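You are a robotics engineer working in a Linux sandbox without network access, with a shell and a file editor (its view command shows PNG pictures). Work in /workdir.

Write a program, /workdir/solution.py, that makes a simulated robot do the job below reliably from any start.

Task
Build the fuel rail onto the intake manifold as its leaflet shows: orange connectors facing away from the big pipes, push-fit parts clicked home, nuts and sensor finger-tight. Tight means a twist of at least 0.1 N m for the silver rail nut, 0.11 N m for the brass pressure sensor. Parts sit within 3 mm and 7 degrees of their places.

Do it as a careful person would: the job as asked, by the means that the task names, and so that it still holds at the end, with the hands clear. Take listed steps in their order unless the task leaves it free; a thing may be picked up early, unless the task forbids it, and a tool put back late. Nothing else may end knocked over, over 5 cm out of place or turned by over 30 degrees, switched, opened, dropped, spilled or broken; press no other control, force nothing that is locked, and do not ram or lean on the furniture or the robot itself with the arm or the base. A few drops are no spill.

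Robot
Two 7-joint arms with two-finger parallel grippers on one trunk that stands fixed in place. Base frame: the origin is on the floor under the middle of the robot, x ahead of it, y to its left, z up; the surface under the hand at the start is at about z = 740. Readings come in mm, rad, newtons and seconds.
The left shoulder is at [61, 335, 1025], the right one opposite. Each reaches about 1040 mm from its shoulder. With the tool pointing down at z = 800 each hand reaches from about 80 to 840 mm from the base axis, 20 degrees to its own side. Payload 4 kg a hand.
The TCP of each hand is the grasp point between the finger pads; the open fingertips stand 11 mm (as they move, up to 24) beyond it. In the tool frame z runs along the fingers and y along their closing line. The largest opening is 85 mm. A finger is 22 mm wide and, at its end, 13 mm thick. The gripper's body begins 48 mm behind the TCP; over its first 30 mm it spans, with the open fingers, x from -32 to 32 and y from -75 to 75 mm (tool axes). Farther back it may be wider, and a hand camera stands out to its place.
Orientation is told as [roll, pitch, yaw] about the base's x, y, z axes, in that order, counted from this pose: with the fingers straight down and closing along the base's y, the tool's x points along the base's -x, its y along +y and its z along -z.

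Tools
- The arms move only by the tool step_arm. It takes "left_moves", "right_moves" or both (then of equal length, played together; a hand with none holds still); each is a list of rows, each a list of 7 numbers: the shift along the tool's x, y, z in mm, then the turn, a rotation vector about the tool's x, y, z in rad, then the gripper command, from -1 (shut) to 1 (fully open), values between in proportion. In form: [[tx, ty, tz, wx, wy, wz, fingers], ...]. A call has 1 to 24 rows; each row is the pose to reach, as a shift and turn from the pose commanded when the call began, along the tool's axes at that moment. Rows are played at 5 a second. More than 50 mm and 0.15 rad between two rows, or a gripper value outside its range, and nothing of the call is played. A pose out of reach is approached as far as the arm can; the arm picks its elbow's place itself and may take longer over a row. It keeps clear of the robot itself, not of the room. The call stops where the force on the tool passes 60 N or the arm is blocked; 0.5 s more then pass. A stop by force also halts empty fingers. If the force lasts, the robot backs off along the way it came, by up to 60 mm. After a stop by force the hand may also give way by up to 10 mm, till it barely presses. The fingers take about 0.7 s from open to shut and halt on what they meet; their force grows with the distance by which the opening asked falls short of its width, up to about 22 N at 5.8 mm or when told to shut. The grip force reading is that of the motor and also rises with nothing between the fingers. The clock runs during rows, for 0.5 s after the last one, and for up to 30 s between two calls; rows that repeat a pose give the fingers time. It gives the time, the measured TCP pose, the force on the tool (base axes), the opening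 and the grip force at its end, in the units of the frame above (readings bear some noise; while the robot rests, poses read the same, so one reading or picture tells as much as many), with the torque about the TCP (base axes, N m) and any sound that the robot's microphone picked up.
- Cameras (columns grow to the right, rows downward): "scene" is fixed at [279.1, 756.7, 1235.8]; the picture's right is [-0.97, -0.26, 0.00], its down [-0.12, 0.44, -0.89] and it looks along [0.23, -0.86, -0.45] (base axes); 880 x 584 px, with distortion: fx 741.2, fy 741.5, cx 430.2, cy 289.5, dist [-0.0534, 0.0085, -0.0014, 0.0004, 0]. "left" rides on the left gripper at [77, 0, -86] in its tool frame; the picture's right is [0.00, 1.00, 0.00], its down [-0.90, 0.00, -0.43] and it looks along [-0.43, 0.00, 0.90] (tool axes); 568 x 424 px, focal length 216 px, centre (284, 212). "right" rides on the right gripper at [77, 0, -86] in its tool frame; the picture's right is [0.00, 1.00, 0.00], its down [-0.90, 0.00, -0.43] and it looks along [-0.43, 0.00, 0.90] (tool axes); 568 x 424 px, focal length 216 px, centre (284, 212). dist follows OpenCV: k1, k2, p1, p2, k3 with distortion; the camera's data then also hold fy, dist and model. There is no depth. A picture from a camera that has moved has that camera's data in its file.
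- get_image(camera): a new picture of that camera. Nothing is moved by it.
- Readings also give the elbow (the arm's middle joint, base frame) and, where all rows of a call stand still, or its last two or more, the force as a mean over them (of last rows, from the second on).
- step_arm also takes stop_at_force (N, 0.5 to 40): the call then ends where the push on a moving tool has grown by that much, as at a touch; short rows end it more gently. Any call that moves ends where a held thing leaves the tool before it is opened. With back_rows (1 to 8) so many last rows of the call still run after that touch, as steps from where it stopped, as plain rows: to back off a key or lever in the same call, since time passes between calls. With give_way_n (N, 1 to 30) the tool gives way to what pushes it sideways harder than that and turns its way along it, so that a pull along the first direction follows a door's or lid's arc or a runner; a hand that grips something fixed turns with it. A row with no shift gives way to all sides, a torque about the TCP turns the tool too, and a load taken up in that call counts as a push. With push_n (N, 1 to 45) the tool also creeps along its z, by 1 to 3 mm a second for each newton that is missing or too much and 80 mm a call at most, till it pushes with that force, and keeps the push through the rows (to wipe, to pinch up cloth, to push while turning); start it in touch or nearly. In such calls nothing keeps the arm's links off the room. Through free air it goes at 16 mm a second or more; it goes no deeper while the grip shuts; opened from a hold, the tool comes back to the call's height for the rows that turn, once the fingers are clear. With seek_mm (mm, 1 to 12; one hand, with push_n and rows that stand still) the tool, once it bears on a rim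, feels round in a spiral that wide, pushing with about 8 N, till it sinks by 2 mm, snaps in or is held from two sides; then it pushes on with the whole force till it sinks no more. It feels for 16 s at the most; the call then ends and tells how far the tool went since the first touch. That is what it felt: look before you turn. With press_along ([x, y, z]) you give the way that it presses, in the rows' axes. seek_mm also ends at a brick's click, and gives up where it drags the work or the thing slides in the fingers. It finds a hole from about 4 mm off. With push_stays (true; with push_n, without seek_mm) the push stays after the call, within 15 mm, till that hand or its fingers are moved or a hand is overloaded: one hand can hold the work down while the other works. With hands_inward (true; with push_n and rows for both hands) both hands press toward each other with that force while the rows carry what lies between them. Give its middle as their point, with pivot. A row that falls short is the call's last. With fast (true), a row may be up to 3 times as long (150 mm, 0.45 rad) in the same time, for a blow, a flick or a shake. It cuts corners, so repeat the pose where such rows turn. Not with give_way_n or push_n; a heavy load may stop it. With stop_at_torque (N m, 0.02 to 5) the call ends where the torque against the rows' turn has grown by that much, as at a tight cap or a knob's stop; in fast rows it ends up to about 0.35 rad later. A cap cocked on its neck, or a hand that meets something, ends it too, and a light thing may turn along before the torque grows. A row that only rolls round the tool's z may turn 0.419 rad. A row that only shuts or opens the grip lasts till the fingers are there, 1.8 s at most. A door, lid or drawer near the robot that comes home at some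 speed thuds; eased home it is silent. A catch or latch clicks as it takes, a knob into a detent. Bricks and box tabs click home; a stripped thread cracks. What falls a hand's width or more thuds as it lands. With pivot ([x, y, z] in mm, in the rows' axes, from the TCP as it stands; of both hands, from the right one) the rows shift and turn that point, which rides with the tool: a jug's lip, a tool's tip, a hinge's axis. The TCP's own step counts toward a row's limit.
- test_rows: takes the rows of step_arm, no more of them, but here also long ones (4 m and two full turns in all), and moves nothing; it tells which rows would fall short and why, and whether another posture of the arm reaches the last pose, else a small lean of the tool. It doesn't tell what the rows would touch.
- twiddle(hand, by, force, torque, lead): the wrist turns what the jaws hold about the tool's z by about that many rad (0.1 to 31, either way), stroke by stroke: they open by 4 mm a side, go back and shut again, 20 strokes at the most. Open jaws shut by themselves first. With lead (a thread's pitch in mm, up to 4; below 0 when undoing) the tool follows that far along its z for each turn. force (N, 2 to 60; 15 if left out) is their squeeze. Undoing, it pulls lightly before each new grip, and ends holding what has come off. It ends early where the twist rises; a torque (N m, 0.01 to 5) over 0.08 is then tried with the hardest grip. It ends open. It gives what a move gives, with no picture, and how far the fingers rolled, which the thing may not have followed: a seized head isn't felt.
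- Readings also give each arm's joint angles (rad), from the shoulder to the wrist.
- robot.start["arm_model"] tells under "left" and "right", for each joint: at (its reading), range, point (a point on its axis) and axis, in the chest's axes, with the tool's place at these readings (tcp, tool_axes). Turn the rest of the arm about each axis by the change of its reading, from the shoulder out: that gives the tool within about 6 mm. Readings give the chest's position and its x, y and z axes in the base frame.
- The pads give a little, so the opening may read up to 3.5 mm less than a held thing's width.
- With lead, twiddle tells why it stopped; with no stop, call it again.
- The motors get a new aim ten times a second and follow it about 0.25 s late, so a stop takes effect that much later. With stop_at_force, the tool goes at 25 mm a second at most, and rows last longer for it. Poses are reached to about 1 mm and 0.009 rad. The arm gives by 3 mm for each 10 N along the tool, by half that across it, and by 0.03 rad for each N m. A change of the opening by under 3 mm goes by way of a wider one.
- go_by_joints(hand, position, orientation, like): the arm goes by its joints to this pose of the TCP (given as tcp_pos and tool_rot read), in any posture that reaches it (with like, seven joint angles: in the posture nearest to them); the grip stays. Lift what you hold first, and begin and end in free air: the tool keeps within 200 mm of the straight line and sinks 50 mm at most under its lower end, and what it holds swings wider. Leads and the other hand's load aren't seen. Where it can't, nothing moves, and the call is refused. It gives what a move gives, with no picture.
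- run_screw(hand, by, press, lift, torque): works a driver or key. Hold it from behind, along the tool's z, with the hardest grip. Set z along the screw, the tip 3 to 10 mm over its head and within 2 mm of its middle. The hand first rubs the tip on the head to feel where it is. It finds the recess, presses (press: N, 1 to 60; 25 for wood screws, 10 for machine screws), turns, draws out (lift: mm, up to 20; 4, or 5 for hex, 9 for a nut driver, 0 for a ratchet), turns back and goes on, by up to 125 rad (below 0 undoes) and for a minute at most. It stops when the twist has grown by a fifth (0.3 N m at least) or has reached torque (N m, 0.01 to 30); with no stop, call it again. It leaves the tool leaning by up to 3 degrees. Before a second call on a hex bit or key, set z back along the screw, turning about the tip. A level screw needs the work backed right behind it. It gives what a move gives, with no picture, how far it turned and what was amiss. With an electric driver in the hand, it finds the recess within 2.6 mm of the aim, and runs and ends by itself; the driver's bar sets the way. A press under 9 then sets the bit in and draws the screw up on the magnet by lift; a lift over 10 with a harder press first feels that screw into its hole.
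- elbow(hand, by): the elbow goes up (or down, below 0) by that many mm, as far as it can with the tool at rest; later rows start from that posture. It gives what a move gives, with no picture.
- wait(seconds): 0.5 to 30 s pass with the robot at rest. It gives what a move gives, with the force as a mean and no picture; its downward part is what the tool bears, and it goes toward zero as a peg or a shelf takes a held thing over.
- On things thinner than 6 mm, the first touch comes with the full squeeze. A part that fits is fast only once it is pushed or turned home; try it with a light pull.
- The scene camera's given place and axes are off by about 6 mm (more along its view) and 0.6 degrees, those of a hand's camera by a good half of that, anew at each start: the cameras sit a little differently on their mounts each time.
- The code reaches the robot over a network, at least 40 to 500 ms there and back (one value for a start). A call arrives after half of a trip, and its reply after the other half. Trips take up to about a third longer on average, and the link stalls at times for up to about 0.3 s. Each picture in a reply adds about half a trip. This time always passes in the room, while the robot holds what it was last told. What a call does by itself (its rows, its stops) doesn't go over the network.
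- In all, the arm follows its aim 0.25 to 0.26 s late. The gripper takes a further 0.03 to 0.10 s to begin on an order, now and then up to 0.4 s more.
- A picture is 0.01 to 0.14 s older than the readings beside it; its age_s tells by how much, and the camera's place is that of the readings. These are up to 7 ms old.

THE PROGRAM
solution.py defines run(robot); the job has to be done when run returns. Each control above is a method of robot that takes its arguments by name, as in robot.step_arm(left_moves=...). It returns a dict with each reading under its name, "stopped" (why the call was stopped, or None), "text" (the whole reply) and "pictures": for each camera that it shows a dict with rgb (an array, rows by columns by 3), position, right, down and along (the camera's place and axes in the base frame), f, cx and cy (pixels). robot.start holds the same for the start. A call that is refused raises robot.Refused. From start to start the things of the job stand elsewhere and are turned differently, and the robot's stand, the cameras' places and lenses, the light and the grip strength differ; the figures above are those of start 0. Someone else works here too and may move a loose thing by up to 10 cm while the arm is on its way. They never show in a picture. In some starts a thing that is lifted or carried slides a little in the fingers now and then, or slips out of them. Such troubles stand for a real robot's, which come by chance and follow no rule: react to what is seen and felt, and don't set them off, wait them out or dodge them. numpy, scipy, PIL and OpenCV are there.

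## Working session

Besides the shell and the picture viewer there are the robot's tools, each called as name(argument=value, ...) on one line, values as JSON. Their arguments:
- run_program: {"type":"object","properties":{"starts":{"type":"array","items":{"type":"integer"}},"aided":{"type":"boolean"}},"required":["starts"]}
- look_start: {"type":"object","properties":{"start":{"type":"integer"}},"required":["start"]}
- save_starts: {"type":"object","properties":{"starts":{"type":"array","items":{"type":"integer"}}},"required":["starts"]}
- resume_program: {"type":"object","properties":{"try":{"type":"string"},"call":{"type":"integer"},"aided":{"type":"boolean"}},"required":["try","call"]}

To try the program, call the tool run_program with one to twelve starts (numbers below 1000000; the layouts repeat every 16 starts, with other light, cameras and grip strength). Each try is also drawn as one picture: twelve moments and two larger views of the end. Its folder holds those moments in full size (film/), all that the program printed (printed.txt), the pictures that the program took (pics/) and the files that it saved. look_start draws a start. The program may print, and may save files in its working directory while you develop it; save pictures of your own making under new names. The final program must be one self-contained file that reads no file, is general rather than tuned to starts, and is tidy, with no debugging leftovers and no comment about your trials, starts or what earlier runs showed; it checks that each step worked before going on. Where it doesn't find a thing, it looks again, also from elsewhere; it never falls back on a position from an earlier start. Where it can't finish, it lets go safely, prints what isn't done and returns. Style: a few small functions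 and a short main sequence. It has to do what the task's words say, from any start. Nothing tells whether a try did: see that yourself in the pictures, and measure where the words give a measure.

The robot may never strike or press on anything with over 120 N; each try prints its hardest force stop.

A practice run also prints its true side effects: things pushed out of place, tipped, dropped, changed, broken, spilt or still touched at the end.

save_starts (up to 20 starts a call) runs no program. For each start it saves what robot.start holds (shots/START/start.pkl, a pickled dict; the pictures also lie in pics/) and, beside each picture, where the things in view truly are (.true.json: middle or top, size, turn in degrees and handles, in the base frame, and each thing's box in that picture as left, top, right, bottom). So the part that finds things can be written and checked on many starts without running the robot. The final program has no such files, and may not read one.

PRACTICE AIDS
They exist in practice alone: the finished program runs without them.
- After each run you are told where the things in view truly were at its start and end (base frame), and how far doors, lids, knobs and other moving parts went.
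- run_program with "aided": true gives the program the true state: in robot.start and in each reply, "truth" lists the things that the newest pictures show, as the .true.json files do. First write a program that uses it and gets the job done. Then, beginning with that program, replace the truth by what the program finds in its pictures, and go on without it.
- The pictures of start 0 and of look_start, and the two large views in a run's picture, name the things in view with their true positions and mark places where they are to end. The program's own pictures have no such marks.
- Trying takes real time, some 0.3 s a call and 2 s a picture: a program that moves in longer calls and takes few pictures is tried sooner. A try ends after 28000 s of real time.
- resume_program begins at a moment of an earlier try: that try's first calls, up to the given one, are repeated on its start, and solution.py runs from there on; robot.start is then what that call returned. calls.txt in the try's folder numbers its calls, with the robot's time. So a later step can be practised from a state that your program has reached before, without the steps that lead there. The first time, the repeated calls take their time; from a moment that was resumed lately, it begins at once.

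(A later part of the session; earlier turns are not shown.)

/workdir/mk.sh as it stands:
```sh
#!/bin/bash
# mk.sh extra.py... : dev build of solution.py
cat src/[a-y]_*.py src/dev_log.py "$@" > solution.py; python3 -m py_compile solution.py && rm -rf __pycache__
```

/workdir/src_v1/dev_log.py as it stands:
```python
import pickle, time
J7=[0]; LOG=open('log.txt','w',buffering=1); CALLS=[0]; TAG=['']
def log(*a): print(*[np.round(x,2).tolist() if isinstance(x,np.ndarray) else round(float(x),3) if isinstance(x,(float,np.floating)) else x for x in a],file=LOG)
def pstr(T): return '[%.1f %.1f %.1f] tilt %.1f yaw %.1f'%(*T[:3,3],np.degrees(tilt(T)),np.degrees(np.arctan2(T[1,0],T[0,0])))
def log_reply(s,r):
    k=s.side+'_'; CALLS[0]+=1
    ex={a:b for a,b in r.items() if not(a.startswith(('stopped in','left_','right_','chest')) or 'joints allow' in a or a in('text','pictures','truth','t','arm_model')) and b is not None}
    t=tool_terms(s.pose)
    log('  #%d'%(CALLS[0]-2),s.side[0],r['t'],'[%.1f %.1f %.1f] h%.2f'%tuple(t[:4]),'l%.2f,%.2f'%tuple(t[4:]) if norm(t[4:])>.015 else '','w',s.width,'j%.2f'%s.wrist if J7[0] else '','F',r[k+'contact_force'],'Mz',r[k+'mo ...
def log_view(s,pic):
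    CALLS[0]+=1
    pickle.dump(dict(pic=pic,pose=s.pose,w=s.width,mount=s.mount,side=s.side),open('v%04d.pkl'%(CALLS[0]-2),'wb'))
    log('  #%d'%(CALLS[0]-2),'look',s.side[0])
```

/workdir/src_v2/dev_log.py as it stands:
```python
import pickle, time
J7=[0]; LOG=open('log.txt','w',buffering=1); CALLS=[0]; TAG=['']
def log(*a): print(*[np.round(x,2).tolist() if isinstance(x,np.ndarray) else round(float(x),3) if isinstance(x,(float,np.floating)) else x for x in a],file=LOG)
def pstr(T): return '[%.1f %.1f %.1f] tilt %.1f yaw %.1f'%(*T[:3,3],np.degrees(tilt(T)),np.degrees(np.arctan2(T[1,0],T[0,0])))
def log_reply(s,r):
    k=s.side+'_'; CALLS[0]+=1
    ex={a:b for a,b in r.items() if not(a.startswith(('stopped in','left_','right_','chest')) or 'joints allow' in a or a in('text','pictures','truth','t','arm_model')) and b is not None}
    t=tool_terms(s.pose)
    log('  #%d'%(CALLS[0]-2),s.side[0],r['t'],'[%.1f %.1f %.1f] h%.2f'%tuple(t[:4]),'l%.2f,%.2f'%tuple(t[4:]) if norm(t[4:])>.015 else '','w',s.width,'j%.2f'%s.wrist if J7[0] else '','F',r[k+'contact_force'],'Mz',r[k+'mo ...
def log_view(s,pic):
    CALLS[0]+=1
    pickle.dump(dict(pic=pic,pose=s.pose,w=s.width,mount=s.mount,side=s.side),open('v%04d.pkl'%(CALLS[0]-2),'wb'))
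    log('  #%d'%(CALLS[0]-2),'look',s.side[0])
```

```bash
cd /workdir && cat src/a_geometry.py src/b_models.py
```

```text
"""Builds the fuel rail onto the intake manifold, as its leaflet shows.

Lengths are in mm, angles in rad, and a pose is a 4 x 4 matrix in the base frame. Every thing is a
list of rods and boxes, which serves to find it in the hand cameras and to keep the hands off it.
"""
from collections import namedtuple
from contextlib import suppress
from functools import cache
from itertools import product

import cv2
import numpy as np
from numpy import pi
from numpy.linalg import inv, norm
from scipy.optimize import least_squares
from scipy.spatial.transform import Rotation


class Trouble(Exception):
    """A step did not work out."""


class OutOfReach(Trouble):
    """An arm fell short of its goal."""


# ---------------------------------------------------------------- poses and solids

Piece = namedtuple("Piece", "pose half is_round bore colour has_edges", defaults=[True])


def frame(at=(0, 0, 0), turn=(0, 0, 0)):
    pose = np.eye(4)
    pose[:3, :3], pose[:3, 3] = Rotation.from_rotvec(turn).as_matrix(), at
    return pose


def frames(axes, angles):
    """Poses at the origin, one for each row of Euler angles."""
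    poses = np.tile(np.eye(4), (len(angles), 1, 1))
    poses[:, :3, :3] = Rotation.from_euler(axes, angles).as_matrix()
    return poses


def apply(pose, points):
    return np.asarray(points, float) @ pose[:3, :3].T + pose[:3, 3]


def raised(pose, by):
    return frame((0, 0, by)) @ pose


def rotvec(pose):
    return Rotation.from_matrix(pose[:3, :3]).as_rotvec()


def apart(first, second):
    return norm(first[:3, 3] - second[:3, 3])


def tilt(pose):
    return np.arccos(np.clip(pose[..., 2, 2], -1, 1))


def wrap(angle):
    return (angle + pi) % (2 * pi) - pi


def rod(colour, radius, low, high, x=0, y=0, bore=0):
    half = np.array([radius, radius, (high - low) / 2])
    return Piece(frame((x, y, (low + high) / 2)), half, True, bore, colour)


def box(colour, at, size, turn=(0, 0, 0)):
    return Piece(frame(at, turn), np.array(size) / 2, False, 0, colour)


def block(x0, x1, y0, y1, top):
    return box("", ((x0 + x1) / 2, (y0 + y1) / 2, top / 2), (x1 - x0, y1 - y0, top))


def placed(model, pose):
    return [piece._replace(pose=pose @ piece.pose) for piece in model]


def distances(points, pieces):
    """How far each piece is from each point; below 0 where the point is inside."""
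    poses, half, is_round = (np.array([piece[k] for piece in pieces]) for k in range(3))
    local = (np.reshape(points, (1, -1, 3)) - poses[:, None, :3, 3]) @ poses[:, :3, :3]
    x, y, z = (abs(local[..., k]) - half[:, k, None] for k in range(3))
    x[is_round], y[is_round] = np.hypot(local[is_round, :, 0], local[is_round, :, 1]) - half[is_round, :1], -1e3
    return np.sqrt(x.clip(0) ** 2 + y.clip(0) ** 2 + z.clip(0) ** 2) + np.maximum(np.maximum(x, y), z).clip(None, 0)


def near(points, pieces, reach):
    """The pieces within reach of any of the points."""
    return [piece for piece, gap in zip(pieces, distances(points, pieces).min(1)) if gap < reach] if pieces else []


def clearance(points, pieces):
    """The least distance between the points and the pieces, or 30 if it is more."""
    return distances(points, pieces).min(initial=30) if pieces else 30


def corners(piece):
    return apply(piece.pose, np.array(list(product((-1, 1), repeat=3))) * piece.half)


def crossing(starts, rays, piece):
    """At what multiples of the rays they enter and leave the piece."""
    start, ray, half = apply(inv(piece.pose), starts), rays @ piece.pose[:3, :3] + 1e-9, piece.half - 0.15
    ends = np.stack([(-half - start) / ray, (half - start) / ray])
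    enter, leave = ends.min(0).max(-1), ends.max(0).min(-1)
    if piece.is_round:
        span = (ray[..., :2] ** 2).sum(-1)
        nearest = -(start * ray)[..., :2].sum(-1) / span
        chord = np.sqrt((nearest ** 2 - ((start[..., :2] ** 2).sum(-1) - half[0] ** 2) / span).clip(0))
        enter, leave = np.maximum(enter, nearest - chord), np.minimum(leave, nearest + chord)
    return enter, leave


def hidden(points, eye, pieces):
    """Which points have a piece between them and the eye."""
    hit = np.zeros(len(points), bool)
    for piece in pieces:
        enter, leave = crossing(points, eye - points, piece)
        hit |= np.maximum(enter, 0) < np.minimum(leave, 1)
    return hit


class Relief:
    """How high the solids stand over each mm of the bench, once grown by each of some margins."""

    def __init__(self, solids, level, margins):
        self.corner, self.size = np.array([50, -700]), np.array([900, 1400])
        heights = np.zeros(self.size, np.float32)
        for piece in solids:
            cells = (corners(piece)[:, :2] - self.corner).round().astype(int).clip(0, self.size - 1)
            (x0, y0), (x1, y1) = cells.min(0), cells.max(0)
            feet = np.mgrid[x0:x1 + 1, y0:y1 + 1, :1].reshape(3, -1).T + (*self.corner, 0)
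            enter, leave = crossing(feet, np.array([0, 0, 1]), piece)
            patch = heights[x0:x1 + 1, y0:y1 + 1]
            patch[:] = np.maximum(patch, (leave * (enter < leave)).reshape(patch.shape))
        discs = (np.uint8(np.hypot(*np.mgrid[-r:r + 1, -r:r + 1]) < r + 0.4) for r in margins)
        grown = [cv2.dilate(heights, disc).ravel() + r for disc, r in zip(discs, margins)]
        self.heights = np.maximum(grown, np.float32(level + 0.7))

    def lack(self, points):
        """For each margin, how far each point would have to rise to keep it."""
        x, y = ((points[:, k] - (self.corner[k] - 0.5)).astype(int) for k in (0, 1))
        return self.heights.take(x * self.size[1] + y, 1, mode="clip") - points[:, 2]


def skin(pieces, gap):
    """Points all over the pieces, about `gap` apart; each with its normal and its piece's number."""
    def spread(low, high):
        return np.linspace(low, high, int((high - low) / gap) + 2)

    found = []
    for number, piece in enumerate(pieces):
        x, y, z = piece.half
        if piece.is_round:
            circles = [(x, h, 0) for h in spread(-z, z)]
            circles += [(r, s * z, s) for r in spread(piece.bore, x)[:-1] for s in (-1, 1)]
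            faces = [(r * np.cos(a), r * np.sin(a), h, np.cos(a) * (not s), np.sin(a) * (not s), s)
                     for r, h, s in circles for a in spread(-pi * r, pi * r)[1:] / max(r, 1)]
        else:
            faces = [(*point, *(np.eye(3)[k] * np.sign(point[k])))
                     for point in product(spread(-x, x), spread(-y, y), spread(-z, z))
                     for k in range(3) if abs(point[k]) == piece.half[k]]
        faces = np.array(faces)
        found.append(np.c_[apply(piece.pose, faces[:, :3]), faces[:, 3:] @ piece.pose[:3, :3].T, [number] * len(faces)])
    found = np.vstack(found)
    return found[distances(found[:, :3], pieces).min(0) > -0.1]


def line(start, end):
    """Points along an edge, each with the edge's direction."""
    length = norm(end - start)
    count = int(np.clip(length / 2.3, 2, 40))
    points = start + np.outer((np.arange(count) + 0.5) / count, end - start)
    return np.c_[points, np.tile((end - start) / length, (count, 1))]


def ring(radius, height):
    angle = np.linspace(0, 2 * pi, int(np.clip(radius * 4, 4, 36)), endpoint=False)
    c, s = np.cos(angle), np.sin(angle)
    return np.c_[radius * c, radius * s, height + 0 * c, -s, c, 0 * c]


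def outline(piece, eye):
    """The edges of a piece as they would show from the eye."""
    radius, _, half = piece.half
    if piece.is_round:
        x, y, _ = apply(inv(piece.pose), eye)
        edges = [ring(r, z) for r in (radius, piece.bore) if r for z in (-half, half)]
        for angle in np.arctan2(y, x) + np.arccos(min(1, radius / np.hypot(x, y))) * np.array([-1, 1]):
            top = np.array([radius * np.cos(angle), radius * np.sin(angle), half])
            edges.append(line(top * [1, 1, -1], top))
    else:
        edges = [line(np.roll([-1, a, b], k) * piece.half, np.roll([1, a, b], k) * piece.half)
                 for k, a, b in product(range(3), (-1, 1), (-1, 1))]
    edges = np.vstack(edges)
    return np.c_[apply(piece.pose, edges[:, :3]), edges[:, 3:] @ piece.pose[:3, :3].T]


# ---------------------------------------------------------------- the things

# The manifold's and the rail's x runs along them, their y towards the big pipes.
BOSSES, STUDS, NIPPLES, PORTS, STUD_Y = (-144, -48, 48, 144), (-96, 96), (-152, 152), (-40, 35), 34
MANIFOLD = [box("silver", (0, 26, 4), (368, 88, 8)),
            *(rod("silver", 14, 8, 28, x, bore=9.7) for x in BOSSES),
            *(rod("silver", 22, 8, 52, x, 42, bore=18) for x in BOSSES),
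            *(rod("silver", 9.5, 8, 65, x, STUD_Y) for x in STUDS),
            *(rod("silver", 4, 65, 125, x, STUD_Y) for x in STUDS)]
RAIL = [*placed([rod("silver", 10, -167, 167)], frame(turn=(0, pi / 2, 0))),
        *(rod("silver", 10.7, -22, -6, x) for x in BOSSES),
        *(rod("silver", 10, 5, 20, x, bore=5.6) for x in PORTS),
        *(rod("silver", 3.9, 8, 30, x) for x in NIPPLES),
        *(box("silver", (x, 23, 8), (22, 46, 3.4)) for x in STUDS),
        *(rod("silver", 4.5, 9.5, 9.8, x, STUD_Y) for x in STUDS)]
# The bench's frame lies on its top, under the rack, with x towards the wall.
RACK_HOLES, RACK_TOP = (-85.2, -25.3, 27.8, 77.8, 127.8, 177.8), 27
RACK = [rod("silver", 5.5, RACK_TOP - 0.1, RACK_TOP, 0, y) for y in RACK_HOLES]
# Rack, rail stand, ledge and leaflets; then the stations to the left and right, and their small kit.
FIXTURES = [block(-14, 14, -111, 201, RACK_TOP), block(178, 202, -167, 173, 4),
            *(rod("", 6, 4, 24, 190, y) for y in (-141, 147)), *(rod("", 4, 4, 40, 210, y) for y in (-93, 99)),
            *(block(202, 218, y - 10, y + 10, 4) for y in (-93, 99)),
            block(285, 400, -700, 700, 81), box("", (420, 0, 220), (100, 1400, 400), (0, 0.4, 0)),
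            block(-80, -49, 368, 600, 45), rod("", 55, 0, 55, 100, 450),
            block(88, 211, -280, -252, 35), rod("", 7, 35, 85, 110, -266), rod("", 10, 35, 132, 187, -266),
            block(66, 237, -520, -318, 10), block(78, 230, -500, -337, 79), block(137, 163, -337, -316, 36),
            block(100, 235, -480, -370, 210)]
KIT = [rod("", 23, 0, 14, 89, 305), rod("", 13, 0, 17, 0, 308), rod("", 6, 0, 20, -66, 308),
       *(rod("", 14, 0, 44, 2, y) for y in (-267, -320, -374)), *(rod("", 7, 0, 12, -74, y) for y in (-266, -312, -359))]

# A small part's z runs from its foot to its top, as it sits when fitted.
PARTS = {
    "spacer": [rod("brown", 9, 0, 40, bore=4.7)],
    "grommet": [rod("black", 8.75, 0, 15, bore=5.3)],
    "injector": [box("orange", (0, -13.1, 49.8), (12.3, 17.4, 9.6), (-0.44, 0, 0)), rod("silver", 4.75, 0, 22),
                 rod("silver", 8.5, 22, 38), rod("black", 8.5, 38, 60), rod("black", 5, 60, 76),
                 rod("green", 6, 69.5, 72.5), box("black", (0, -21, 53.5), (9.4, 0.4, 6), (-0.44, 0, 0))],
    "nut": [rod("silver", 7, 2, 11, bore=4), rod("silver", 8.5, 0, 2)],
    "damper": [rod("red", 15, 12.5, 29), rod("red", 17, 20.5, 23.5), rod("silver", 4.7, 0, 9.3),
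               rod("red", 9, 10, 32)._replace(has_edges=False), rod("red", 3, 9.3, 33)._replace(has_edges=False)],
    "sensor": [rod("brass", 12, 9, 20), rod("brass", 4.7, 0, 9), rod("black", 9, 20, 32), rod("black", 7, 32, 41, bore=5)],
    "cap": [rod("yellow", 8, 16, 18), rod("yellow", 6.5, 0, 16, bore=4)]}
# The slants at which a part comes to rest, and the patches that give it away: colour, radius, height.
RESTS = {"spacer": (0, pi / 2), "grommet": (0, pi / 2), "injector": (0, pi / 2), "nut": (0, pi, 1.7),
         "damper": (0, pi, 1.4), "sensor": (0, pi, 1.75), "cap": (0, pi, 1.5)}
PATCHES = {"spacer": [("brown", 9, 30), ("brown", 9, 12)], "grommet": [("black", 9, 10)], "nut": [("silver", 7, 8)],
           "injector": [("orange", 6, 11), ("orange", 6, 53)], "damper": [("red", 15, 20)],
           "sensor": [("brass", 11, 16), ("black", 8, 32)], "cap": [("yellow", 8, 12)]}
# Ranges of hue (degrees), saturation and value, once the picture is balanced on the blue mat.
COLOURS = {"brown": (5, 25, 0.35, 1, 25, 200), "red": (-12, 7, 0.38, 1, 60, 255), "orange": (14, 30, 0.45, 1, 95, 255),
           "brass": (35, 50, 0.32, 1, 40, 255), "yellow": (50, 66, 0.36, 1, 70, 255), "green": (125, 165, 0.4, 1, 40, 255),
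           "black": (-180, 180, 0, 1, 0, 92), "silver": (-180, 180, 0, 0.17, 85, 255)}


MODELS = {"manifold": MANIFOLD, "rail": RAIL, **PARTS}


def grip(height, width, depth=5, x=0, turn=(0, 0, 0), spins=()):
    """A round stretch for the pads: its frame, its width, and how far the tips reach past it."""
    return frame((x, 0, height), turn), width, depth, spins


def endwise(length):
    return grip(length / 2, length, turn=(pi / 2, 0, 0), spins=(0, pi))


# The best grips come first. Beyond the first FIRM ones, the part would swing if it were turned up.
FIRM = 3
GRIPS = {"spacer": [grip(28, 18), grip(18, 18), endwise(40)], "grommet": [grip(13.5, 18), grip(9, 18), endwise(15)],
         "cap": [grip(16, 16), endwise(18)], "nut": [grip(8.5, 15), endwise(11)], "damper": [grip(21, 34), endwise(33)],
         "sensor": [grip(16, 25), grip(28, 18), endwise(41)],
         "injector": [grip(50, 17, spins=(-pi / 2, pi / 2)), grip(30, 17), endwise(76), grip(73, 12), grip(9, 10)],
         "rail": [grip(0, 20, 10, -2, (0, pi / 2, 0)), *(grip(16, 20, x=x) for x in PORTS)]}

# The leaflet's steps in order. For each kind: its seats on the manifold, how far above its seat it first
# meets its mate, below what height it has surely gone in, by how much it is lowered a row, and what holds it.
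Step = namedtuple("Step", "seats entry inside pace fastening")
STEPS = {"spacer": Step([(x, STUD_Y, 65) for x in STUDS], 61, 4, 2.5, "weight"),
         "grommet": Step([(x, 0, 21) for x in BOSSES], 7, 3, 1.5, "weight"),
         "injector": Step([(x, 0, 14) for x in BOSSES], 22, 10, 1.5, "click"),
         "rail": Step([(0, 0, 100.5)], 21, 3, 0.8, "weight"),
         "nut": Step([(x, STUD_Y, 109.5) for x in STUDS], 17, 13, 1.5, "thread"),
         "damper": Step([(PORTS[0], 0, 111.5)], 9, 5, 1.5, "click"),
         "sensor": Step([(PORTS[1], 0, 111)], 10, 6.5, 1.5, "thread"),
         "cap": Step([(x, 0, 114.5) for x in NIPPLES], 17, 8, 1.5, "click")}
KEYED, PITCH, TIGHT = ("injector", "rail"), 1.25, 0.18


@cache
def body(kind):
    """Points all over a thing, in its own frame."""
    return skin(MODELS[kind], 3 if kind in PARTS else 6)[:, :3]


def middle(kind, pose):
    return apply(pose, (0, 0, (body(kind)[:, 2].min() + body(kind)[:, 2].max()) / 2))


CAMERA = (77, 0, -86)


@cache
def hand_model(width):
    """The hand in its tool frame: pads, fingers, knuckles, outer links, the fingers' ribs, body, wrist and camera."""
    tip, side = fingertip(width), width / 2
    pair = [((0, side + 3.5, tip - 19), (22, 7, 38)), ((0, side + 6.5, tip - 24), (21, 13, 38)),
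            ((0, side + 14, tip - 52), (38, 32, 30)), ((0, 52, -70), (34, 48, 72)),
            ((0, side + 16, 2.3 * tip - 56), (10, 10, 16)), ((0, side + 29, 2.3 * tip - 70), (10, 18, 20))]
    return [*(box("black", np.multiply(at, (1, s, 1)), size) for at, size in pair for s in (-1, 1)),
            box("black", (0, 0, -70), (60, 80, 50)), box("black", (-42, 0, -100), (26, 36, 44)),
            rod("black", 47, -340, -95), box("black", (72, 0, -147), (80, 48, 134)),
            box("black", (55, 0, -155), (60, 92, 34))]


def fingertip(width):
    """How far the fingertips stand beyond the TCP at this opening."""
    return 24 - 0.93 * (57 - np.sqrt(57 ** 2 - (width / 2 - 5) ** 2))
```

```bash
cd /workdir && cat src/e_arm.py src/f_plan.py src/dev_log.py lg.sh
```

```text
# ---------------------------------------------------------------- the arms

def tool(at, yaw, lean=(0, 0)):
    """A tool pose: fingers down, camera towards `yaw`, then the wrist leant towards x and y."""
    return frame(at, (-lean[1], lean[0], 0)) @ frame(turn=(0, 0, yaw)) @ frame(turn=(pi, 0, 0))


def heading(poses):
    camera = poses[..., :2, 0] + poses[..., :2, 2] * poses[..., 2, :1] / (1.000001 - poses[..., 2, 2:3])
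    return np.arctan2(camera[..., 1], camera[..., 0])


def tool_terms(pose):
    """The arguments of tool() for this pose, in one row."""
    return np.r_[pose[:3, 3], heading(pose), -pose[:2, 2] * (pi - tilt(pose)) / (norm(pose[:2, 2]) + 1e-12)]


@cache
def hand_skin(*widths):
    """Points all over the hand at these openings."""
    return np.vstack([skin(model[part], gap)[:, :3] for model in map(hand_model, widths)
                      for part, gap in ((slice(4), 2.5), (slice(4, 12), 5), (slice(12, None), 10))])


class Arm:
    HAND, POSTURE = 310, [-0.45, 0.12, 0, 1.68, 0, 1.34, 0.47]

    def __init__(self, robot, side):
        self.robot, self.side, self.sign = robot, side, 1 if side == "left" else -1
        self.shoulder = np.array([60, 335 * self.sign, 1025])
        self.home = tool((380, 490 * self.sign, 1060), 0)
        self.mount, self.opening, self.heard = np.eye(4), 85, ""
        self.note(robot.start)

    def note(self, reply, aim=None):
        """Takes in a reply. The aim that rows count from is drawn towards the pose measured."""
        def reading(name):
            return reply[f"{self.side}_{name}"]

        self.pose = frame(reading("tcp_pos"))
        turn = Rotation.from_euler("xyz", reading("tool_rot")) * Rotation.from_euler("y", pi)
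        self.pose[:3, :3] = turn.as_matrix()
        self.width, self.joints = reading("gripper_width"), reading("joint angles")
        self.heard += str(reply.get("heard"))
        if aim is None or reply["stopped"] or "out of reach" in reply["text"] or apart(aim, self.pose) > 6:
            self.aim = self.pose
        else:
            error = inv(aim) @ self.pose
            self.aim = aim @ frame(0.3 * error[:3, 3], 0.3 * rotvec(error))
        log_reply(self, reply)  #DEV
        return reply

    def call(self, control, **arguments):
        try:
            return control(**arguments)
        except self.robot.Refused as refusal:
            raise Trouble(f"the robot refused: {refusal}") from refusal

    def is_parked(self):
        return apart(self.pose, self.home) < 15

    def is_holding(self):
        return self.opening == 0 and self.width > 4

    def stretch(self, poses):
        """From the shoulder to the wrist."""
        return poses[..., :3, 3] - self.HAND * poses[..., :3, 2] - self.shoulder

    def bearing(self, poses):
        return np.arctan2(self.stretch(poses)[..., 1], self.stretch(poses)[..., 0])

    def strain(self, poses):
        """How awkward poses are for this arm; infinite where they are out of reach."""
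        length, bearing = norm(self.stretch(poses), axis=-1), self.bearing(poses)
        twist = abs(wrap(heading(poses) - bearing))
        within = (length > 300) & (length < 710) & (bearing * self.sign > -1.2)
        within &= twist < 2.75 - 0.4 * (pi - tilt(poses))
        return np.where(within, 0.04 * twist ** 2 + ((length - 480) / 400) ** 2 + ((length - 500) / 260) ** 4, np.inf)

    def eased(self, pose):
        """The pose, with the wrist leant towards the shoulder as far as the arm's length asks."""
        for _ in range(30):
            if norm(self.stretch(pose)) < 718:
                break
            axis = np.cross(pose[:3, 2], self.stretch(pose))
            pose = pose @ frame(turn=0.015 * axis @ pose[:3, :3] / norm(axis))
        return pose

    def path(self, goals, step):
        """Poses from here through the goals in straight lines, turning the way the wrist allows."""
        def unwound(pose, middle):
            terms = tool_terms(pose)
            terms[3] = middle + wrap(terms[3] - middle)
            return terms

        path = [unwound(self.aim, self.bearing(self.aim) - self.sign * self.joints[6])]
        for goal in map(self.eased, goals):
            change = unwound(goal, self.bearing(goal)) - path[-1]
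            count = int(max(norm(change[:3]) / step, (abs(change[3]) + norm(change[4:])) / 0.13)) + 1
            path += list(np.linspace(path[-1], path[-1] + change, count + 1)[1:])
        return [tool(terms[:3], terms[3], terms[4:]) for terms in path[1:]]

    def play(self, poses, **options):
        steps = [inv(self.aim) @ pose for pose in poses]
        rows = [[*map(float, (*step[:3, 3], *rotvec(step), self.opening / 42.5 - 1))] for step in steps]
        return self.note(self.call(self.robot.step_arm, **{f"{self.side}_moves": rows}, **options), poses[-1])

    def go(self, *goals, step=45, **options):
        """Moves through the goals; returns why it stopped early, if it did."""
        path = self.path(goals, step)
        for first in range(0, len(path), 24):
            reply = self.play(path[first:first + 24], **options)
            if reply["stopped"] or "out of reach" in reply["text"]:
                return reply["stopped"] or "out of reach"

    def feel(self, goal, force, step=5):
        """Moves slowly till the push grows by this force; returns how far above the goal it ends."""
        stopped = self.go(goal, step=step, stop_at_force=force)
        if stopped and "force" not in stopped:
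            raise Trouble(stopped)
        return self.pose[2, 3] - goal[2, 3]

    def vantage(self, pose, relief):
        """The pose, raised till the hand has room at any opening."""
        pose = self.eased(pose)
        return raised(pose, relief.lack(apply(pose, hand_skin(0, 40, 85))).max(initial=0))

    def travel(self, goal, relief, load=np.empty((0, 3))):
        """Goes up, across and down to the goal, as low as the relief allows for the hand and its load.
        The hand crosses upright, since a leaning one may flip the wrist over."""
        points = np.vstack([hand_skin(round(self.width)), load])
        for step in (25 if len(load) else 45, 15):
            way = [self.aim, goal]
            if apart(*way) > 60 or norm(rotvec(inv(self.aim) @ goal)) > 0.2:
                way[1:1] = [tool(pose[:3, 3], heading(pose)) for pose in way if tilt(pose) < pi - 0.25]
            height = max(pose[2, 3] + relief.lack(apply(pose, points)).max() for pose in self.path(way, 15))
            way = [raised(pose, max(height - pose[2, 3], 0)) for pose in way] + [goal]
            turns = [pose for last, pose in zip([self.aim, *way], way) if norm(pose - last) > 0.05]
            stopped = self.go(*np.repeat(turns, 2, 0), step=step)
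            if stopped and stopped != "out of reach":
                raise Trouble(f"the {self.side} hand did not get through: {stopped}")
            if apart(self.pose, goal) < 6:
                return
            if self.joints[5] < 0 or abs(self.joints[4]) > 1.7:
                self.unwind()
        raise OutOfReach(f"the {self.side} hand fell short")

    def unwind(self):
        """Goes home and takes the usual posture there."""
        self.go(raised(self.aim, self.home[2, 3] - self.aim[2, 3]))
        self.go(self.home)
        self.note(self.call(self.robot.go_by_joints, hand=self.side, position=self.home[:3, 3].tolist(),
                            orientation=[0, 0, pi], like=self.POSTURE))

    def grip(self, opening):
        if opening != self.opening:
            self.opening, aim = opening, self.aim
            self.play([aim])
            self.aim = aim

    def twiddle(self, angle):
        """Screws on what is between the fingers; tells whether it came tight."""
        reply = self.note(self.call(self.robot.twiddle, hand=self.side, by=angle, lead=PITCH, torque=TIGHT))
        self.opening = self.width
        return "torque asked for" in str(reply["stopped"])

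    def look(self):
        reply = self.robot.get_image(camera=self.side)
        picture, self.heard = reply["pictures"][self.side], self.heard + str(reply.get("heard"))
        reply.get("heard") and log("  HEARD IN LOOK", reply["heard"])  #DEV
        log_view(self, picture)  #DEV
        return View(picture, self.mount, placed(hand_model(self.width), self.pose))


# ---------------------------------------------------------------- planning grasps

Thing = namedtuple("Thing", "kind pose")
Move = namedtuple("Move", "arm hold width goal tightness")
TURNS = np.arange(24) * pi / 12
SPUN = frames("z", TURNS[:, None])
SPARE, TOUCHING, BACK = 8, 20, frame((0, 0, -35))


def awkwardness(tools):
    """The cost of a hand's slant; infinite if it leans too far or closes too steeply."""
    lean, cant = pi - tilt(tools), abs(tools[..., 2, 1])
    return np.where((lean < 1.1) & (cant < 0.55), 0.5 * lean + 0.4 * lean ** 2 + 2 * cant, np.inf)


def before(pose, by=25):
    """From where the fingers slide in to a grasp: as nearly from above as the plane of the pads allows."""
    way = pose[2, :3] * (1, 0, 1)
    return pose @ frame(by * way / norm(way))


def cheapest(costs, surcharge):
    """The index with about the least cost plus surcharge, or None, and that sum. Works out few surcharges."""
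    best, least = None, TOUCHING
    for index in np.argsort(costs):
        if costs[index] + 0.1 >= least:
            break
        if (total := costs[index] + surcharge(index)) < least:
            best, least = index, total
    return best, least


def even_terms(thing):
    """Evenly spaced grasps, as rows of: which grip, spin round it, lean, and shift along and into the pads."""
    rows = []
    for rank, (spot, _, _, spins) in enumerate(GRIPS[thing.kind]):
        x, y = (thing.pose @ spot)[2, :2]
        rows += product([rank], spins or np.arctan2(y, x) + TURNS, TURNS, (0, -6, 6), [0])
    return np.array(rows)[grasps(thing, np.array(rows))[2] < np.inf]


def grasps(thing, terms):
    """For rows of terms: the tool's poses in the thing's frame, the widths and the costs."""
    rank, spin, lean, along, into = terms.T
    spots, widths, depths = (np.array([grip[k] for grip in GRIPS[thing.kind]])[rank.astype(int)] for k in range(3))
    holds = spots @ frames("ZYX", np.c_[spin, lean, pi + 0 * spin])
    holds[:, :3, 3] += along[:, None] * holds[:, :3, 0] + (into + depths - fingertip(widths))[:, None] * holds[:, :3, 2]
    return holds, widths, awkwardness(thing.pose @ holds) + 0.3 * rank + 0.06 * np.hypot(along, into)


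class Planner:
    """Finds grasps that keep the hand clear of the solids, both where a thing is and where it goes."""

    def __init__(self, bench, solids):
        self.arms, self.failed = bench.arms, bench.failed_grasps
        self.relief, self.known = Relief(solids, bench.level, (0, 1, 2, 3, 5)), {}

    def tightness(self, pose, width):
        """The cost of the lack of room round the open hand; over TOUCHING by how much of it would touch."""
        key = (*np.round(pose[:3] * [50, 50, 50, 3]).flat, width)
            for stride in (15, 1):
                lack = self.relief.lack(apply(pose, hand_skin(min(width + SPARE, 85))[::stride]))
                if lack[0].max() > 0:
                    break
            touch = (stride * lack[0].clip(0, 4).sum()) ** 0.5 / 4
            self.known[key] = TOUCHING + touch if touch else (1.5, 0.8, 0.4, 0.2, 0)[(lack[1:].max(1) < 0).sum()]

    def pick_cost(self, thing, hold, width):
        """The tightness of a grasp and of the way in to it, and more if one like it has just failed."""
        pose = thing.pose @ hold
        cost = self.tightness(pose, width)
        if cost < TOUCHING and abs(pose[2, 1]) > 0.05:
            cost = max(cost, self.tightness(before(pose), width))
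        fouls = cost < TOUCHING and clearance(apply(inv(hold), body(thing.kind)), hand_model(width)[:6]) < -0.7
        alike = np.array([pose[:3, 1] @ failed[:3, 1] for failed in self.failed if apart(pose, failed) < 25])
        return cost + TOUCHING * fouls + (2 * alike ** 8 + alike ** 7).sum()

    def difficulty(self, thing, terms):
        """The cost of the best of these grasps."""
        holds, widths, costs = grasps(thing, terms)
        return cheapest(costs, lambda k: self.pick_cost(thing, holds[k], widths[k]))[1]

    def options(self, thing):
        """Yields the terms of the even grasps if one of them is easy, then with others bred from the best."""
        brood = [even_terms(thing)]
        if self.difficulty(thing, brood[0]) < 0.75:
            yield brood[0]
        has_spins = np.array([bool(grip[3]) for grip in GRIPS[thing.kind]])
        for size in (1, 1, 0.7, 0.7, 0.5, 0.3):
            costs = [cost + (cost < np.inf and self.pick_cost(thing, hold, width))
                     for hold, width, cost in zip(*grasps(thing, brood[-1]))]
            ranked, ranks = brood[-1][np.argsort(costs)], range(len(has_spins))
            terms = np.vstack([ranked[ranked[:, 0] == rank][:40 // len(ranks)] for rank in ranks]).repeat(10, 0)
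            steps = size * DICE.normal(0, (0, 0.1, 0.1, 2, 2), terms.shape)
            steps[has_spins[terms[:, 0].astype(int)], 1] = 0
            brood.append((terms + steps).clip((0, -99, -99, -8.5, -3), (9, 99, 99, 8.5, 8)))
        yield np.vstack(brood)

    def move(self, thing, terms, goals):
        """The easiest move of the thing to one of the goals by one of these grasps, or None."""
        @cache
        def at_start(pick):
            return self.pick_cost(thing, holds[pick], widths[pick])

        def at_both_ends(index):
            _, pick, goal = np.unravel_index(index, totals.shape)
            if at_start(pick) >= TOUCHING:
                return TOUCHING
            return at_start(pick) + max(self.tightness(ends[pick, goal] @ way, widths[pick]) for way in (frame(), BACK))

        terms = terms[(terms[:, 0] < FIRM) | (abs(tilt(goals[0]) - tilt(thing.pose)) < 0.6)]
        if not len(terms):
            return None
        holds, widths, costs = grasps(thing, terms)
        ends = np.array(goals) @ holds[:, None]
        totals = np.array([(costs + arm.strain(thing.pose @ holds) + 0.1 * arm.is_parked())[:, None]
                           + awkwardness(ends) + 0.5 * arm.strain(raised(ends, 30)) for arm in self.arms])
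        best, _ = cheapest(totals.ravel(), at_both_ends)
        if best is not None:
            side, pick, goal = np.unravel_index(best, totals.shape)
            return Move(self.arms[side], holds[pick], widths[pick], goals[goal], at_start(pick))


import pickle, time
J7=[0]; LOG=open('log.txt','w',buffering=1); JOINTS=open('joints.txt','w',buffering=1); CALLS=[0]; TAG=['']
def log(*a): print(*[np.round(x,2).tolist() if isinstance(x,np.ndarray) else round(float(x),3) if isinstance(x,(float,np.floating)) else x for x in a],file=LOG)
def pstr(T): return '[%.1f %.1f %.1f] tilt %.1f yaw %.1f'%(*T[:3,3],np.degrees(tilt(T)),np.degrees(np.arctan2(T[1,0],T[0,0])))
def log_reply(s,r):
    k=s.side+'_'; CALLS[0]+=1
    ex={a:b for a,b in r.items() if not(a.startswith(('stopped in','left_','right_','chest')) or 'joints allow' in a or a in('text','pictures','truth','t','arm_model')) and b is not None}
    t=tool_terms(s.pose)
    log('  #%d'%(CALLS[0]-2),s.side[0],r['t'],'[%.1f %.1f %.1f] h%.2f'%tuple(t[:4]),'l%.2f,%.2f'%tuple(t[4:]) if norm(t[4:])>.015 else '','w',s.width,'F',r[k+'contact_force'],*(('M',r[k+'moment']) if J7[0] else ('Mz',r[k+'moment'][2])),ex or '')
    print(CALLS[0]-2,s.sign,*s.pose[:3].ravel().round(3),*r[k+'joint angles'],*r[k+'elbow'],file=JOINTS)
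def log_view(s,pic):
    CALLS[0]+=1
    pickle.dump(dict(pic=pic,pose=s.pose,w=s.width,mount=s.mount,side=s.side),open('v%04d.pkl'%(CALLS[0]-2),'wb'))
    log('  #%d'%(CALLS[0]-2),'look',s.side[0])
#!/bin/bash
# lg.sh RUN_startN [from] [width]: compact log
tail -n +${2:-1} runs/$1/log.txt | sed -E "s/; the commanded pose[^\"']*//g; s/stopped in row ([0-9]+) \((left|right) hand\): the force on the tool changed by as much as was asked/STOP\1/; s/, 'stopped in row.*//; s/'stopped': //; s/ Mz -?0\.0[012]? / /; s/F \[-?[01]\.[0-9], -?[01]\.[0-9], -?[01]\.[0-9]\]//; s/, /,/g; s/  +/ /g" | cut -c1-${3:-260}
```

```bash
cd /workdir && ./mk.sh && (nohup bash -c 'for i in $(seq 1 400); do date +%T; free -m | sed -n 2p; ps -eo pid,rss,pcpu,time,cmd --sort=-rss | head -8 | cut -c1-120; sleep 30; done' > mon.txt 2>&1 &) ; sleep 1; cat mon.txt
```

```text
16:36:47
Mem:            3987         345        3428          13         432        3641
  PID   RSS %CPU     TIME CMD
    1 10924  0.9 00:00:10 /process_api --firecracker-init --addr 0.0.0.0:2024 --max-ws-buffer-size 32768 --block-local-c
 1264  4792  0.0 00:00:00 bash /dev/fd/3
 1716  4296  0.0 00:00:00 bash -c for i in $(seq 1 400); do date +%T; free -m | sed -n 2p; ps -eo pid,rss,pcpu,time,cmd 
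 1722  3932  0.0 00:00:00 ps -eo pid,rss,pcpu,time,cmd --sort=-rss
 1717  3416  0.0 00:00:00 sleep 1
 1723  3312  0.0 00:00:00 head -8
```

run_program(starts=[47,33,35,37,46])

```text
start 47: the program ran to its end; ended at 1628 s after 591 calls; force stops 0; side effects: none; picture: runs/025_start47/film.png
truly, at the start (base frame, mm): intake manifold middle [546.0, -28.0, 803.0], turned -87.0 degrees; fuel rail middle [688.0, -54.0, 766.0], turned 91.0 degrees; injector grommet middle [316.0, 30.0, 747.0], turned 106.0 degrees; injector grommet middle [360.0, -7.0, 748.0], turned -8.0 degrees; injector grommet middle [381.0, 153.0, 747.0], turned -162.0 degrees; injector grommet middle [338.0, 194.0, 747.0], turned 178.0 degrees; rail spacer middle [596.0, 251.0, 760.0], turned -30.0 degrees; rail spacer middle [422.0, -180.0, 760.0], turned -81.0 degrees; brass pressure sensor middle [376.0, -127.0, 760.0], turned 121.0 degrees; red pulse damper middle [357.0, -234.0, 757.0], turned 176.0 degrees; fuel injector middle [423.0, 236.0, 748.0], turned -61.0 degrees; fuel injector middle [352.0, 252.0, 748.0], turned 65.0 degrees; fuel injector middle [326.0, 78.0, 748.0], turned 129.0 degrees; fuel injector middle [386.0, 4.0, 752.0], turned -21.0 degrees; silver rail nut middle [352.0, -59.0, 745.0], turned -169.0 degrees; yellow dust cap middle [460.0, -172.0, 749.0], turned -118.0 degrees
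truly, at the end (base frame, mm): intake manifold middle [546.0, -28.0, 803.0], turned -87.0 degrees; fuel rail middle [538.0, -28.0, 845.0], turned -88.0 degrees; injector grommet middle [518.0, 19.0, 768.0], turned 155.0 degrees; injector grommet middle [514.0, 115.0, 768.0], turned 13.0 degrees; injector grommet middle [522.0, -77.0, 768.0], turned 120.0 degrees; injector grommet middle [526.0, -172.0, 768.0], turned 125.0 degrees; rail spacer middle [558.0, -123.0, 825.0], turned -101.0 degrees; brass pressure sensor middle [521.0, -64.0, 872.0], turned 137.0 degrees; red pulse damper middle [518.0, 11.0, 868.0], turned -152.0 degrees; fuel injector middle [510.0, 19.0, 792.0], turned -88.0 degrees; fuel injector middle [506.0, 115.0, 792.0], turned -87.0 degrees; fuel injector middle [515.0, -77.0, 792.0], turned -87.0 degrees; fuel injector middle [519.0, -173.0, 792.0], turned -88.0 degrees; silver rail nut middle [558.0, -123.0, 855.0], turned 150.0 degrees; yellow dust cap middle [514.0, 123.0, 865.0], turned -16.0 degrees; silver rail nut middle [550.0, 68.0, 855.0], turned -136.0 degrees

start 33: the program ran to its end; ended at 606 s after 293 calls; force stops 0; side effects: none; picture: runs/025_start33/film.png
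truly, at the start (base frame, mm): intake manifold middle [482.0, 153.0, 803.0], turned -90.0 degrees; fuel rail middle [593.0, 153.0, 778.0], turned -90.0 degrees; injector grommet middle [320.0, 224.0, 747.0], turned 59.0 degrees; injector grommet middle [296.0, 168.0, 747.0], turned 128.0 degrees; injector grommet middle [319.0, -9.0, 751.0], turned -169.0 degrees; injector grommet middle [481.0, -61.0, 747.0], turned -80.0 degrees; rail spacer middle [366.0, -56.0, 760.0], turned -111.0 degrees; rail spacer middle [298.0, 354.0, 760.0], turned -10.0 degrees; brass pressure sensor middle [302.0, 395.0, 760.0], turned -173.0 degrees; red pulse damper middle [317.0, 18.0, 760.0], turned -1.0 degrees; fuel injector middle [367.0, 400.0, 748.0], turned -172.0 degrees; fuel injector middle [303.0, 285.0, 748.0], turned -103.0 degrees; fuel injector middle [405.0, 240.0, 782.0], turned -160.0 degrees; fuel injector middle [412.0, 126.0, 748.0], turned 14.0 degrees; silver rail nut middle [443.0, -59.0, 745.0], turned -140.0 degrees; yellow dust cap middle [305.0, 62.0, 747.0], turned -166.0 degrees
truly, at the end (base frame, mm): intake manifold middle [482.0, 153.0, 803.0], turned -90.0 degrees; fuel rail middle [593.0, 153.0, 778.0], turned -90.0 degrees; injector grommet middle [320.0, 224.0, 747.0], turned 59.0 degrees; injector grommet middle [296.0, 168.0, 747.0], turned 128.0 degrees; injector grommet middle [319.0, -9.0, 751.0], turned -169.0 degrees; injector grommet middle [481.0, -61.0, 747.0], turned -80.0 degrees; rail spacer middle [490.0, 249.0, 825.0], turned -67.0 degrees; rail spacer middle [490.0, 57.0, 825.0], turned -71.0 degrees; brass pressure sensor middle [302.0, 395.0, 760.0], turned -173.0 degrees; red pulse damper middle [317.0, 18.0, 760.0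], turned -1.0 degrees; fuel injector middle [367.0, 400.0, 748.0], turned -172.0 degrees; fuel injector middle [303.0, 285.0, 748.0], turned -103.0 degrees; fuel injector middle [405.0, 240.0, 782.0], turned -160.0 degrees; fuel injector middle [326.0, 132.0, 748.0], turned 0.0 degrees; silver rail nut middle [443.0, -59.0, 745.0], turned -140.0 degrees; yellow dust cap middle [305.0, 62.0, 747.0], turned -166.0 degrees
Stopped: no grommet lies where one was seen. Not fitted: grommet, grommet, grommet, grommet, injector, injector, injector, injector, rail, nut, nut, damper, sensor, cap, cap

start 35: the program ran to its end; ended at 1709 s after 685 calls; force stops 0; side effects: none; picture: runs/025_start35/film.png
truly, at the start (base frame, mm): intake manifold middle [582.0, 102.0, 803.0], turned -90.0 degrees; fuel rail middle [706.0, 135.0, 766.0], turned 92.0 degrees; injector grommet middle [364.0, 353.0, 747.0], turned -40.0 degrees; injector grommet middle [459.0, 365.0, 747.0], turned 95.0 degrees; injector grommet middle [390.0, 134.0, 747.0], turned -170.0 degrees; injector grommet middle [557.0, 333.0, 748.0], turned 153.0 degrees; rail spacer middle [576.0, -113.0, 760.0], turned -164.0 degrees; rail spacer middle [533.0, -143.0, 760.0], turned 29.0 degrees; brass pressure sensor middle [415.0, -138.0, 760.0], turned -135.0 degrees; red pulse damper middle [455.0, -68.0, 757.0], turned 54.0 degrees; fuel injector middle [442.0, 293.0, 748.0], turned -4.0 degrees; fuel injector middle [408.0, 46.0, 748.0], turned 166.0 degrees; fuel injector middle [362.0, 203.0, 748.0], turned -89.0 degrees; fuel injector middle [536.0, 309.0, 748.0], turned 104.0 degrees; silver rail nut middle [653.0, 96.0, 745.0], turned -36.0 degrees; yellow dust cap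 middle [401.0, -25.0, 749.0], turned -22.0 degrees
truly, at the end (base frame, mm): intake manifold middle [582.0, 102.0, 803.0], turned -90.0 degrees; fuel rail middle [574.0, 103.0, 845.0], turned -90.0 degrees; injector grommet middle [556.0, -41.0, 768.0], turned -42.0 degrees; injector grommet middle [557.0, 150.0, 768.0], turned 115.0 degrees; injector grommet middle [556.0, 54.0, 768.0], turned -154.0 degrees; injector grommet middle [556.0, 246.0, 768.0], turned -124.0 degrees; rail spacer middle [590.0, 7.0, 825.0], turned 168.0 degrees; rail spacer middle [590.0, 198.0, 825.0], turned 112.0 degrees; brass pressure sensor middle [556.0, 68.0, 872.0], turned -69.0 degrees; red pulse damper middle [557.0, 143.0, 868.0], turned 84.0 degrees; fuel injector middle [549.0, 151.0, 792.0], turned -91.0 degrees; fuel injector middle [548.0, -41.0, 792.0], turned -91.0 degrees; fuel injector middle [549.0, 55.0, 792.0], turned -90.0 degrees; fuel injector middle [549.0, 246.0, 792.0], turned -88.0 degrees; silver rail nut middle [590.0, 6.0, 855.0], turned -74.0 degrees; yellow dust cap middle [556.0, -49.0, 865.0], turned -46.0 degrees

start 37: the program ran to its end; ended at 1544 s after 638 calls; force stops 0; side effects: none; picture: runs/025_start37/film.png
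truly, at the start (base frame, mm): intake manifold middle [532.0, 53.0, 803.0], turned -90.0 degrees; fuel rail middle [643.0, 53.0, 778.0], turned -90.0 degrees; injector grommet middle [315.0, 176.0, 747.0], turned -155.0 degrees; injector grommet middle [478.0, 302.0, 747.0], turned -100.0 degrees; injector grommet middle [331.0, 35.0, 747.0], turned 65.0 degrees; injector grommet middle [347.0, -167.0, 747.0], turned -51.0 degrees; rail spacer middle [334.0, -122.0, 760.0], turned -100.0 degrees; rail spacer middle [381.0, 131.0, 760.0], turned -60.0 degrees; brass pressure sensor middle [409.0, -80.0, 760.0], turned -116.0 degrees; red pulse damper middle [375.0, 192.0, 757.0], turned 110.0 degrees; fuel injector middle [362.0, 303.0, 748.0], turned 58.0 degrees; fuel injector middle [344.0, 287.0, 748.0], turned -145.0 degrees; fuel injector middle [607.0, 300.0, 748.0], turned -123.0 degrees; fuel injector middle [367.0, -19.0, 748.0], turned -80.0 degrees; silver rail nut middle [406.0, -157.0, 745.0], turned 55.0 degrees; yellow dust cap middle [512.0, -158.0, 749.0], turned 1.0 degrees
truly, at the end (base frame, mm): intake manifold middle [532.0, 53.0, 803.0], turned -90.0 degrees; fuel rail middle [524.0, 53.0, 845.0], turned -90.0 degrees; injector grommet middle [506.0, -90.0, 768.0], turned 161.0 degrees; injector grommet middle [506.0, 5.0, 768.0], turned -115.0 degrees; injector grommet middle [507.0, 197.0, 768.0], turned 103.0 degrees; injector grommet middle [506.0, 101.0, 768.0], turned 5.0 degrees; rail spacer middle [540.0, 149.0, 825.0], turned -59.0 degrees; brass pressure sensor middle [506.0, 18.0, 872.0], turned -145.0 degrees; red pulse damper middle [507.0, 93.0, 868.0], turned 87.0 degrees; fuel injector middle [499.0, 5.0, 792.0], turned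 -91.0 degrees; fuel injector middle [499.0, 101.0, 792.0], turned -91.0 degrees; fuel injector middle [499.0, -91.0, 792.0], turned -90.0 degrees; fuel injector middle [499.0, 197.0, 792.0], turned -89.0 degrees; silver rail nut middle [540.0, 149.0, 855.0], turned 44.0 degrees; yellow dust cap middle [506.0, -99.0, 865.0], turned 73.0 degrees; silver rail nut middle [540.0, -43.0, 855.0], turned 97.0 degrees

start 46: the program ran to its end; ended at 1567 s after 632 calls; force stops 0; side effects: none; picture: runs/025_start46/film.png
truly, at the start (base frame, mm): intake manifold middle [477.0, -41.0, 803.0], turned -92.0 degrees; fuel rail middle [593.0, -47.0, 778.0], turned -90.0 degrees; injector grommet middle [397.0, 197.0, 747.0], turned -146.0 degrees; injector grommet middle [308.0, -204.0, 747.0], turned -134.0 degrees; injector grommet middle [379.0, -256.0, 747.0], turned -99.0 degrees; injector grommet middle [315.0, -63.0, 747.0], turned 116.0 degrees; rail spacer middle [318.0, -257.0, 760.0], turned 17.0 degrees; rail spacer middle [287.0, 13.0, 760.0], turned -20.0 degrees; brass pressure sensor middle [344.0, -4.0, 760.0], turned -154.0 degrees; red pulse damper middle [288.0, 77.0, 757.0], turned -104.0 degrees; fuel injector middle [279.0, 152.0, 748.0], turned 43.0 degrees; fuel injector middle [321.0, 190.0, 748.0], turned 175.0 degrees; fuel injector middle [333.0, 126.0, 748.0], turned 18.0 degrees; fuel injector middle [292.0, -131.0, 748.0], turned -60.0 degrees; silver rail nut middle [397.0, -175.0, 745.0], turned -112.0 degrees; yellow dust cap middle [656.0, 77.0, 749.0], turned 143.0 degrees
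truly, at the end (base frame, mm): intake manifold middle [477.0, -41.0, 803.0], turned -92.0 degrees; fuel rail middle [470.0, -41.0, 845.0], turned -92.0 degrees; injector grommet middle [457.0, 104.0, 768.0], turned 173.0 degrees; injector grommet middle [450.0, -88.0, 768.0], turned -110.0 degrees; injector grommet middle [446.0, -183.0, 768.0], turned 89.0 degrees; rail spacer middle [482.0, -137.0, 825.0], turned 30.0 degrees; rail spacer middle [488.0, 54.0, 825.0], turned -10.0 degrees; brass pressure sensor middle [450.0, -75.0, 872.0], turned -138.0 degrees; red pulse damper middle [453.0, 0.0, 868.0], turned -122.0 degrees; fuel injector middle [439.0, -184.0, 792.0], turned -92.0 degrees; fuel injector middle [446.0, 8.0, 792.0], turned -92.0 degrees; fuel injector middle [449.0, 104.0, 792.0], turned -92.0 degrees; fuel injector middle [442.0, -88.0, 792.0], turned -93.0 degrees; silver rail nut middle [489.0, 55.0, 855.0], turned 138.0 degrees; yellow dust cap middle [458.0, 112.0, 865.0], turned -14.0 degrees; silver rail nut middle [482.0, -137.0, 855.0], turned 52.0 degrees
```

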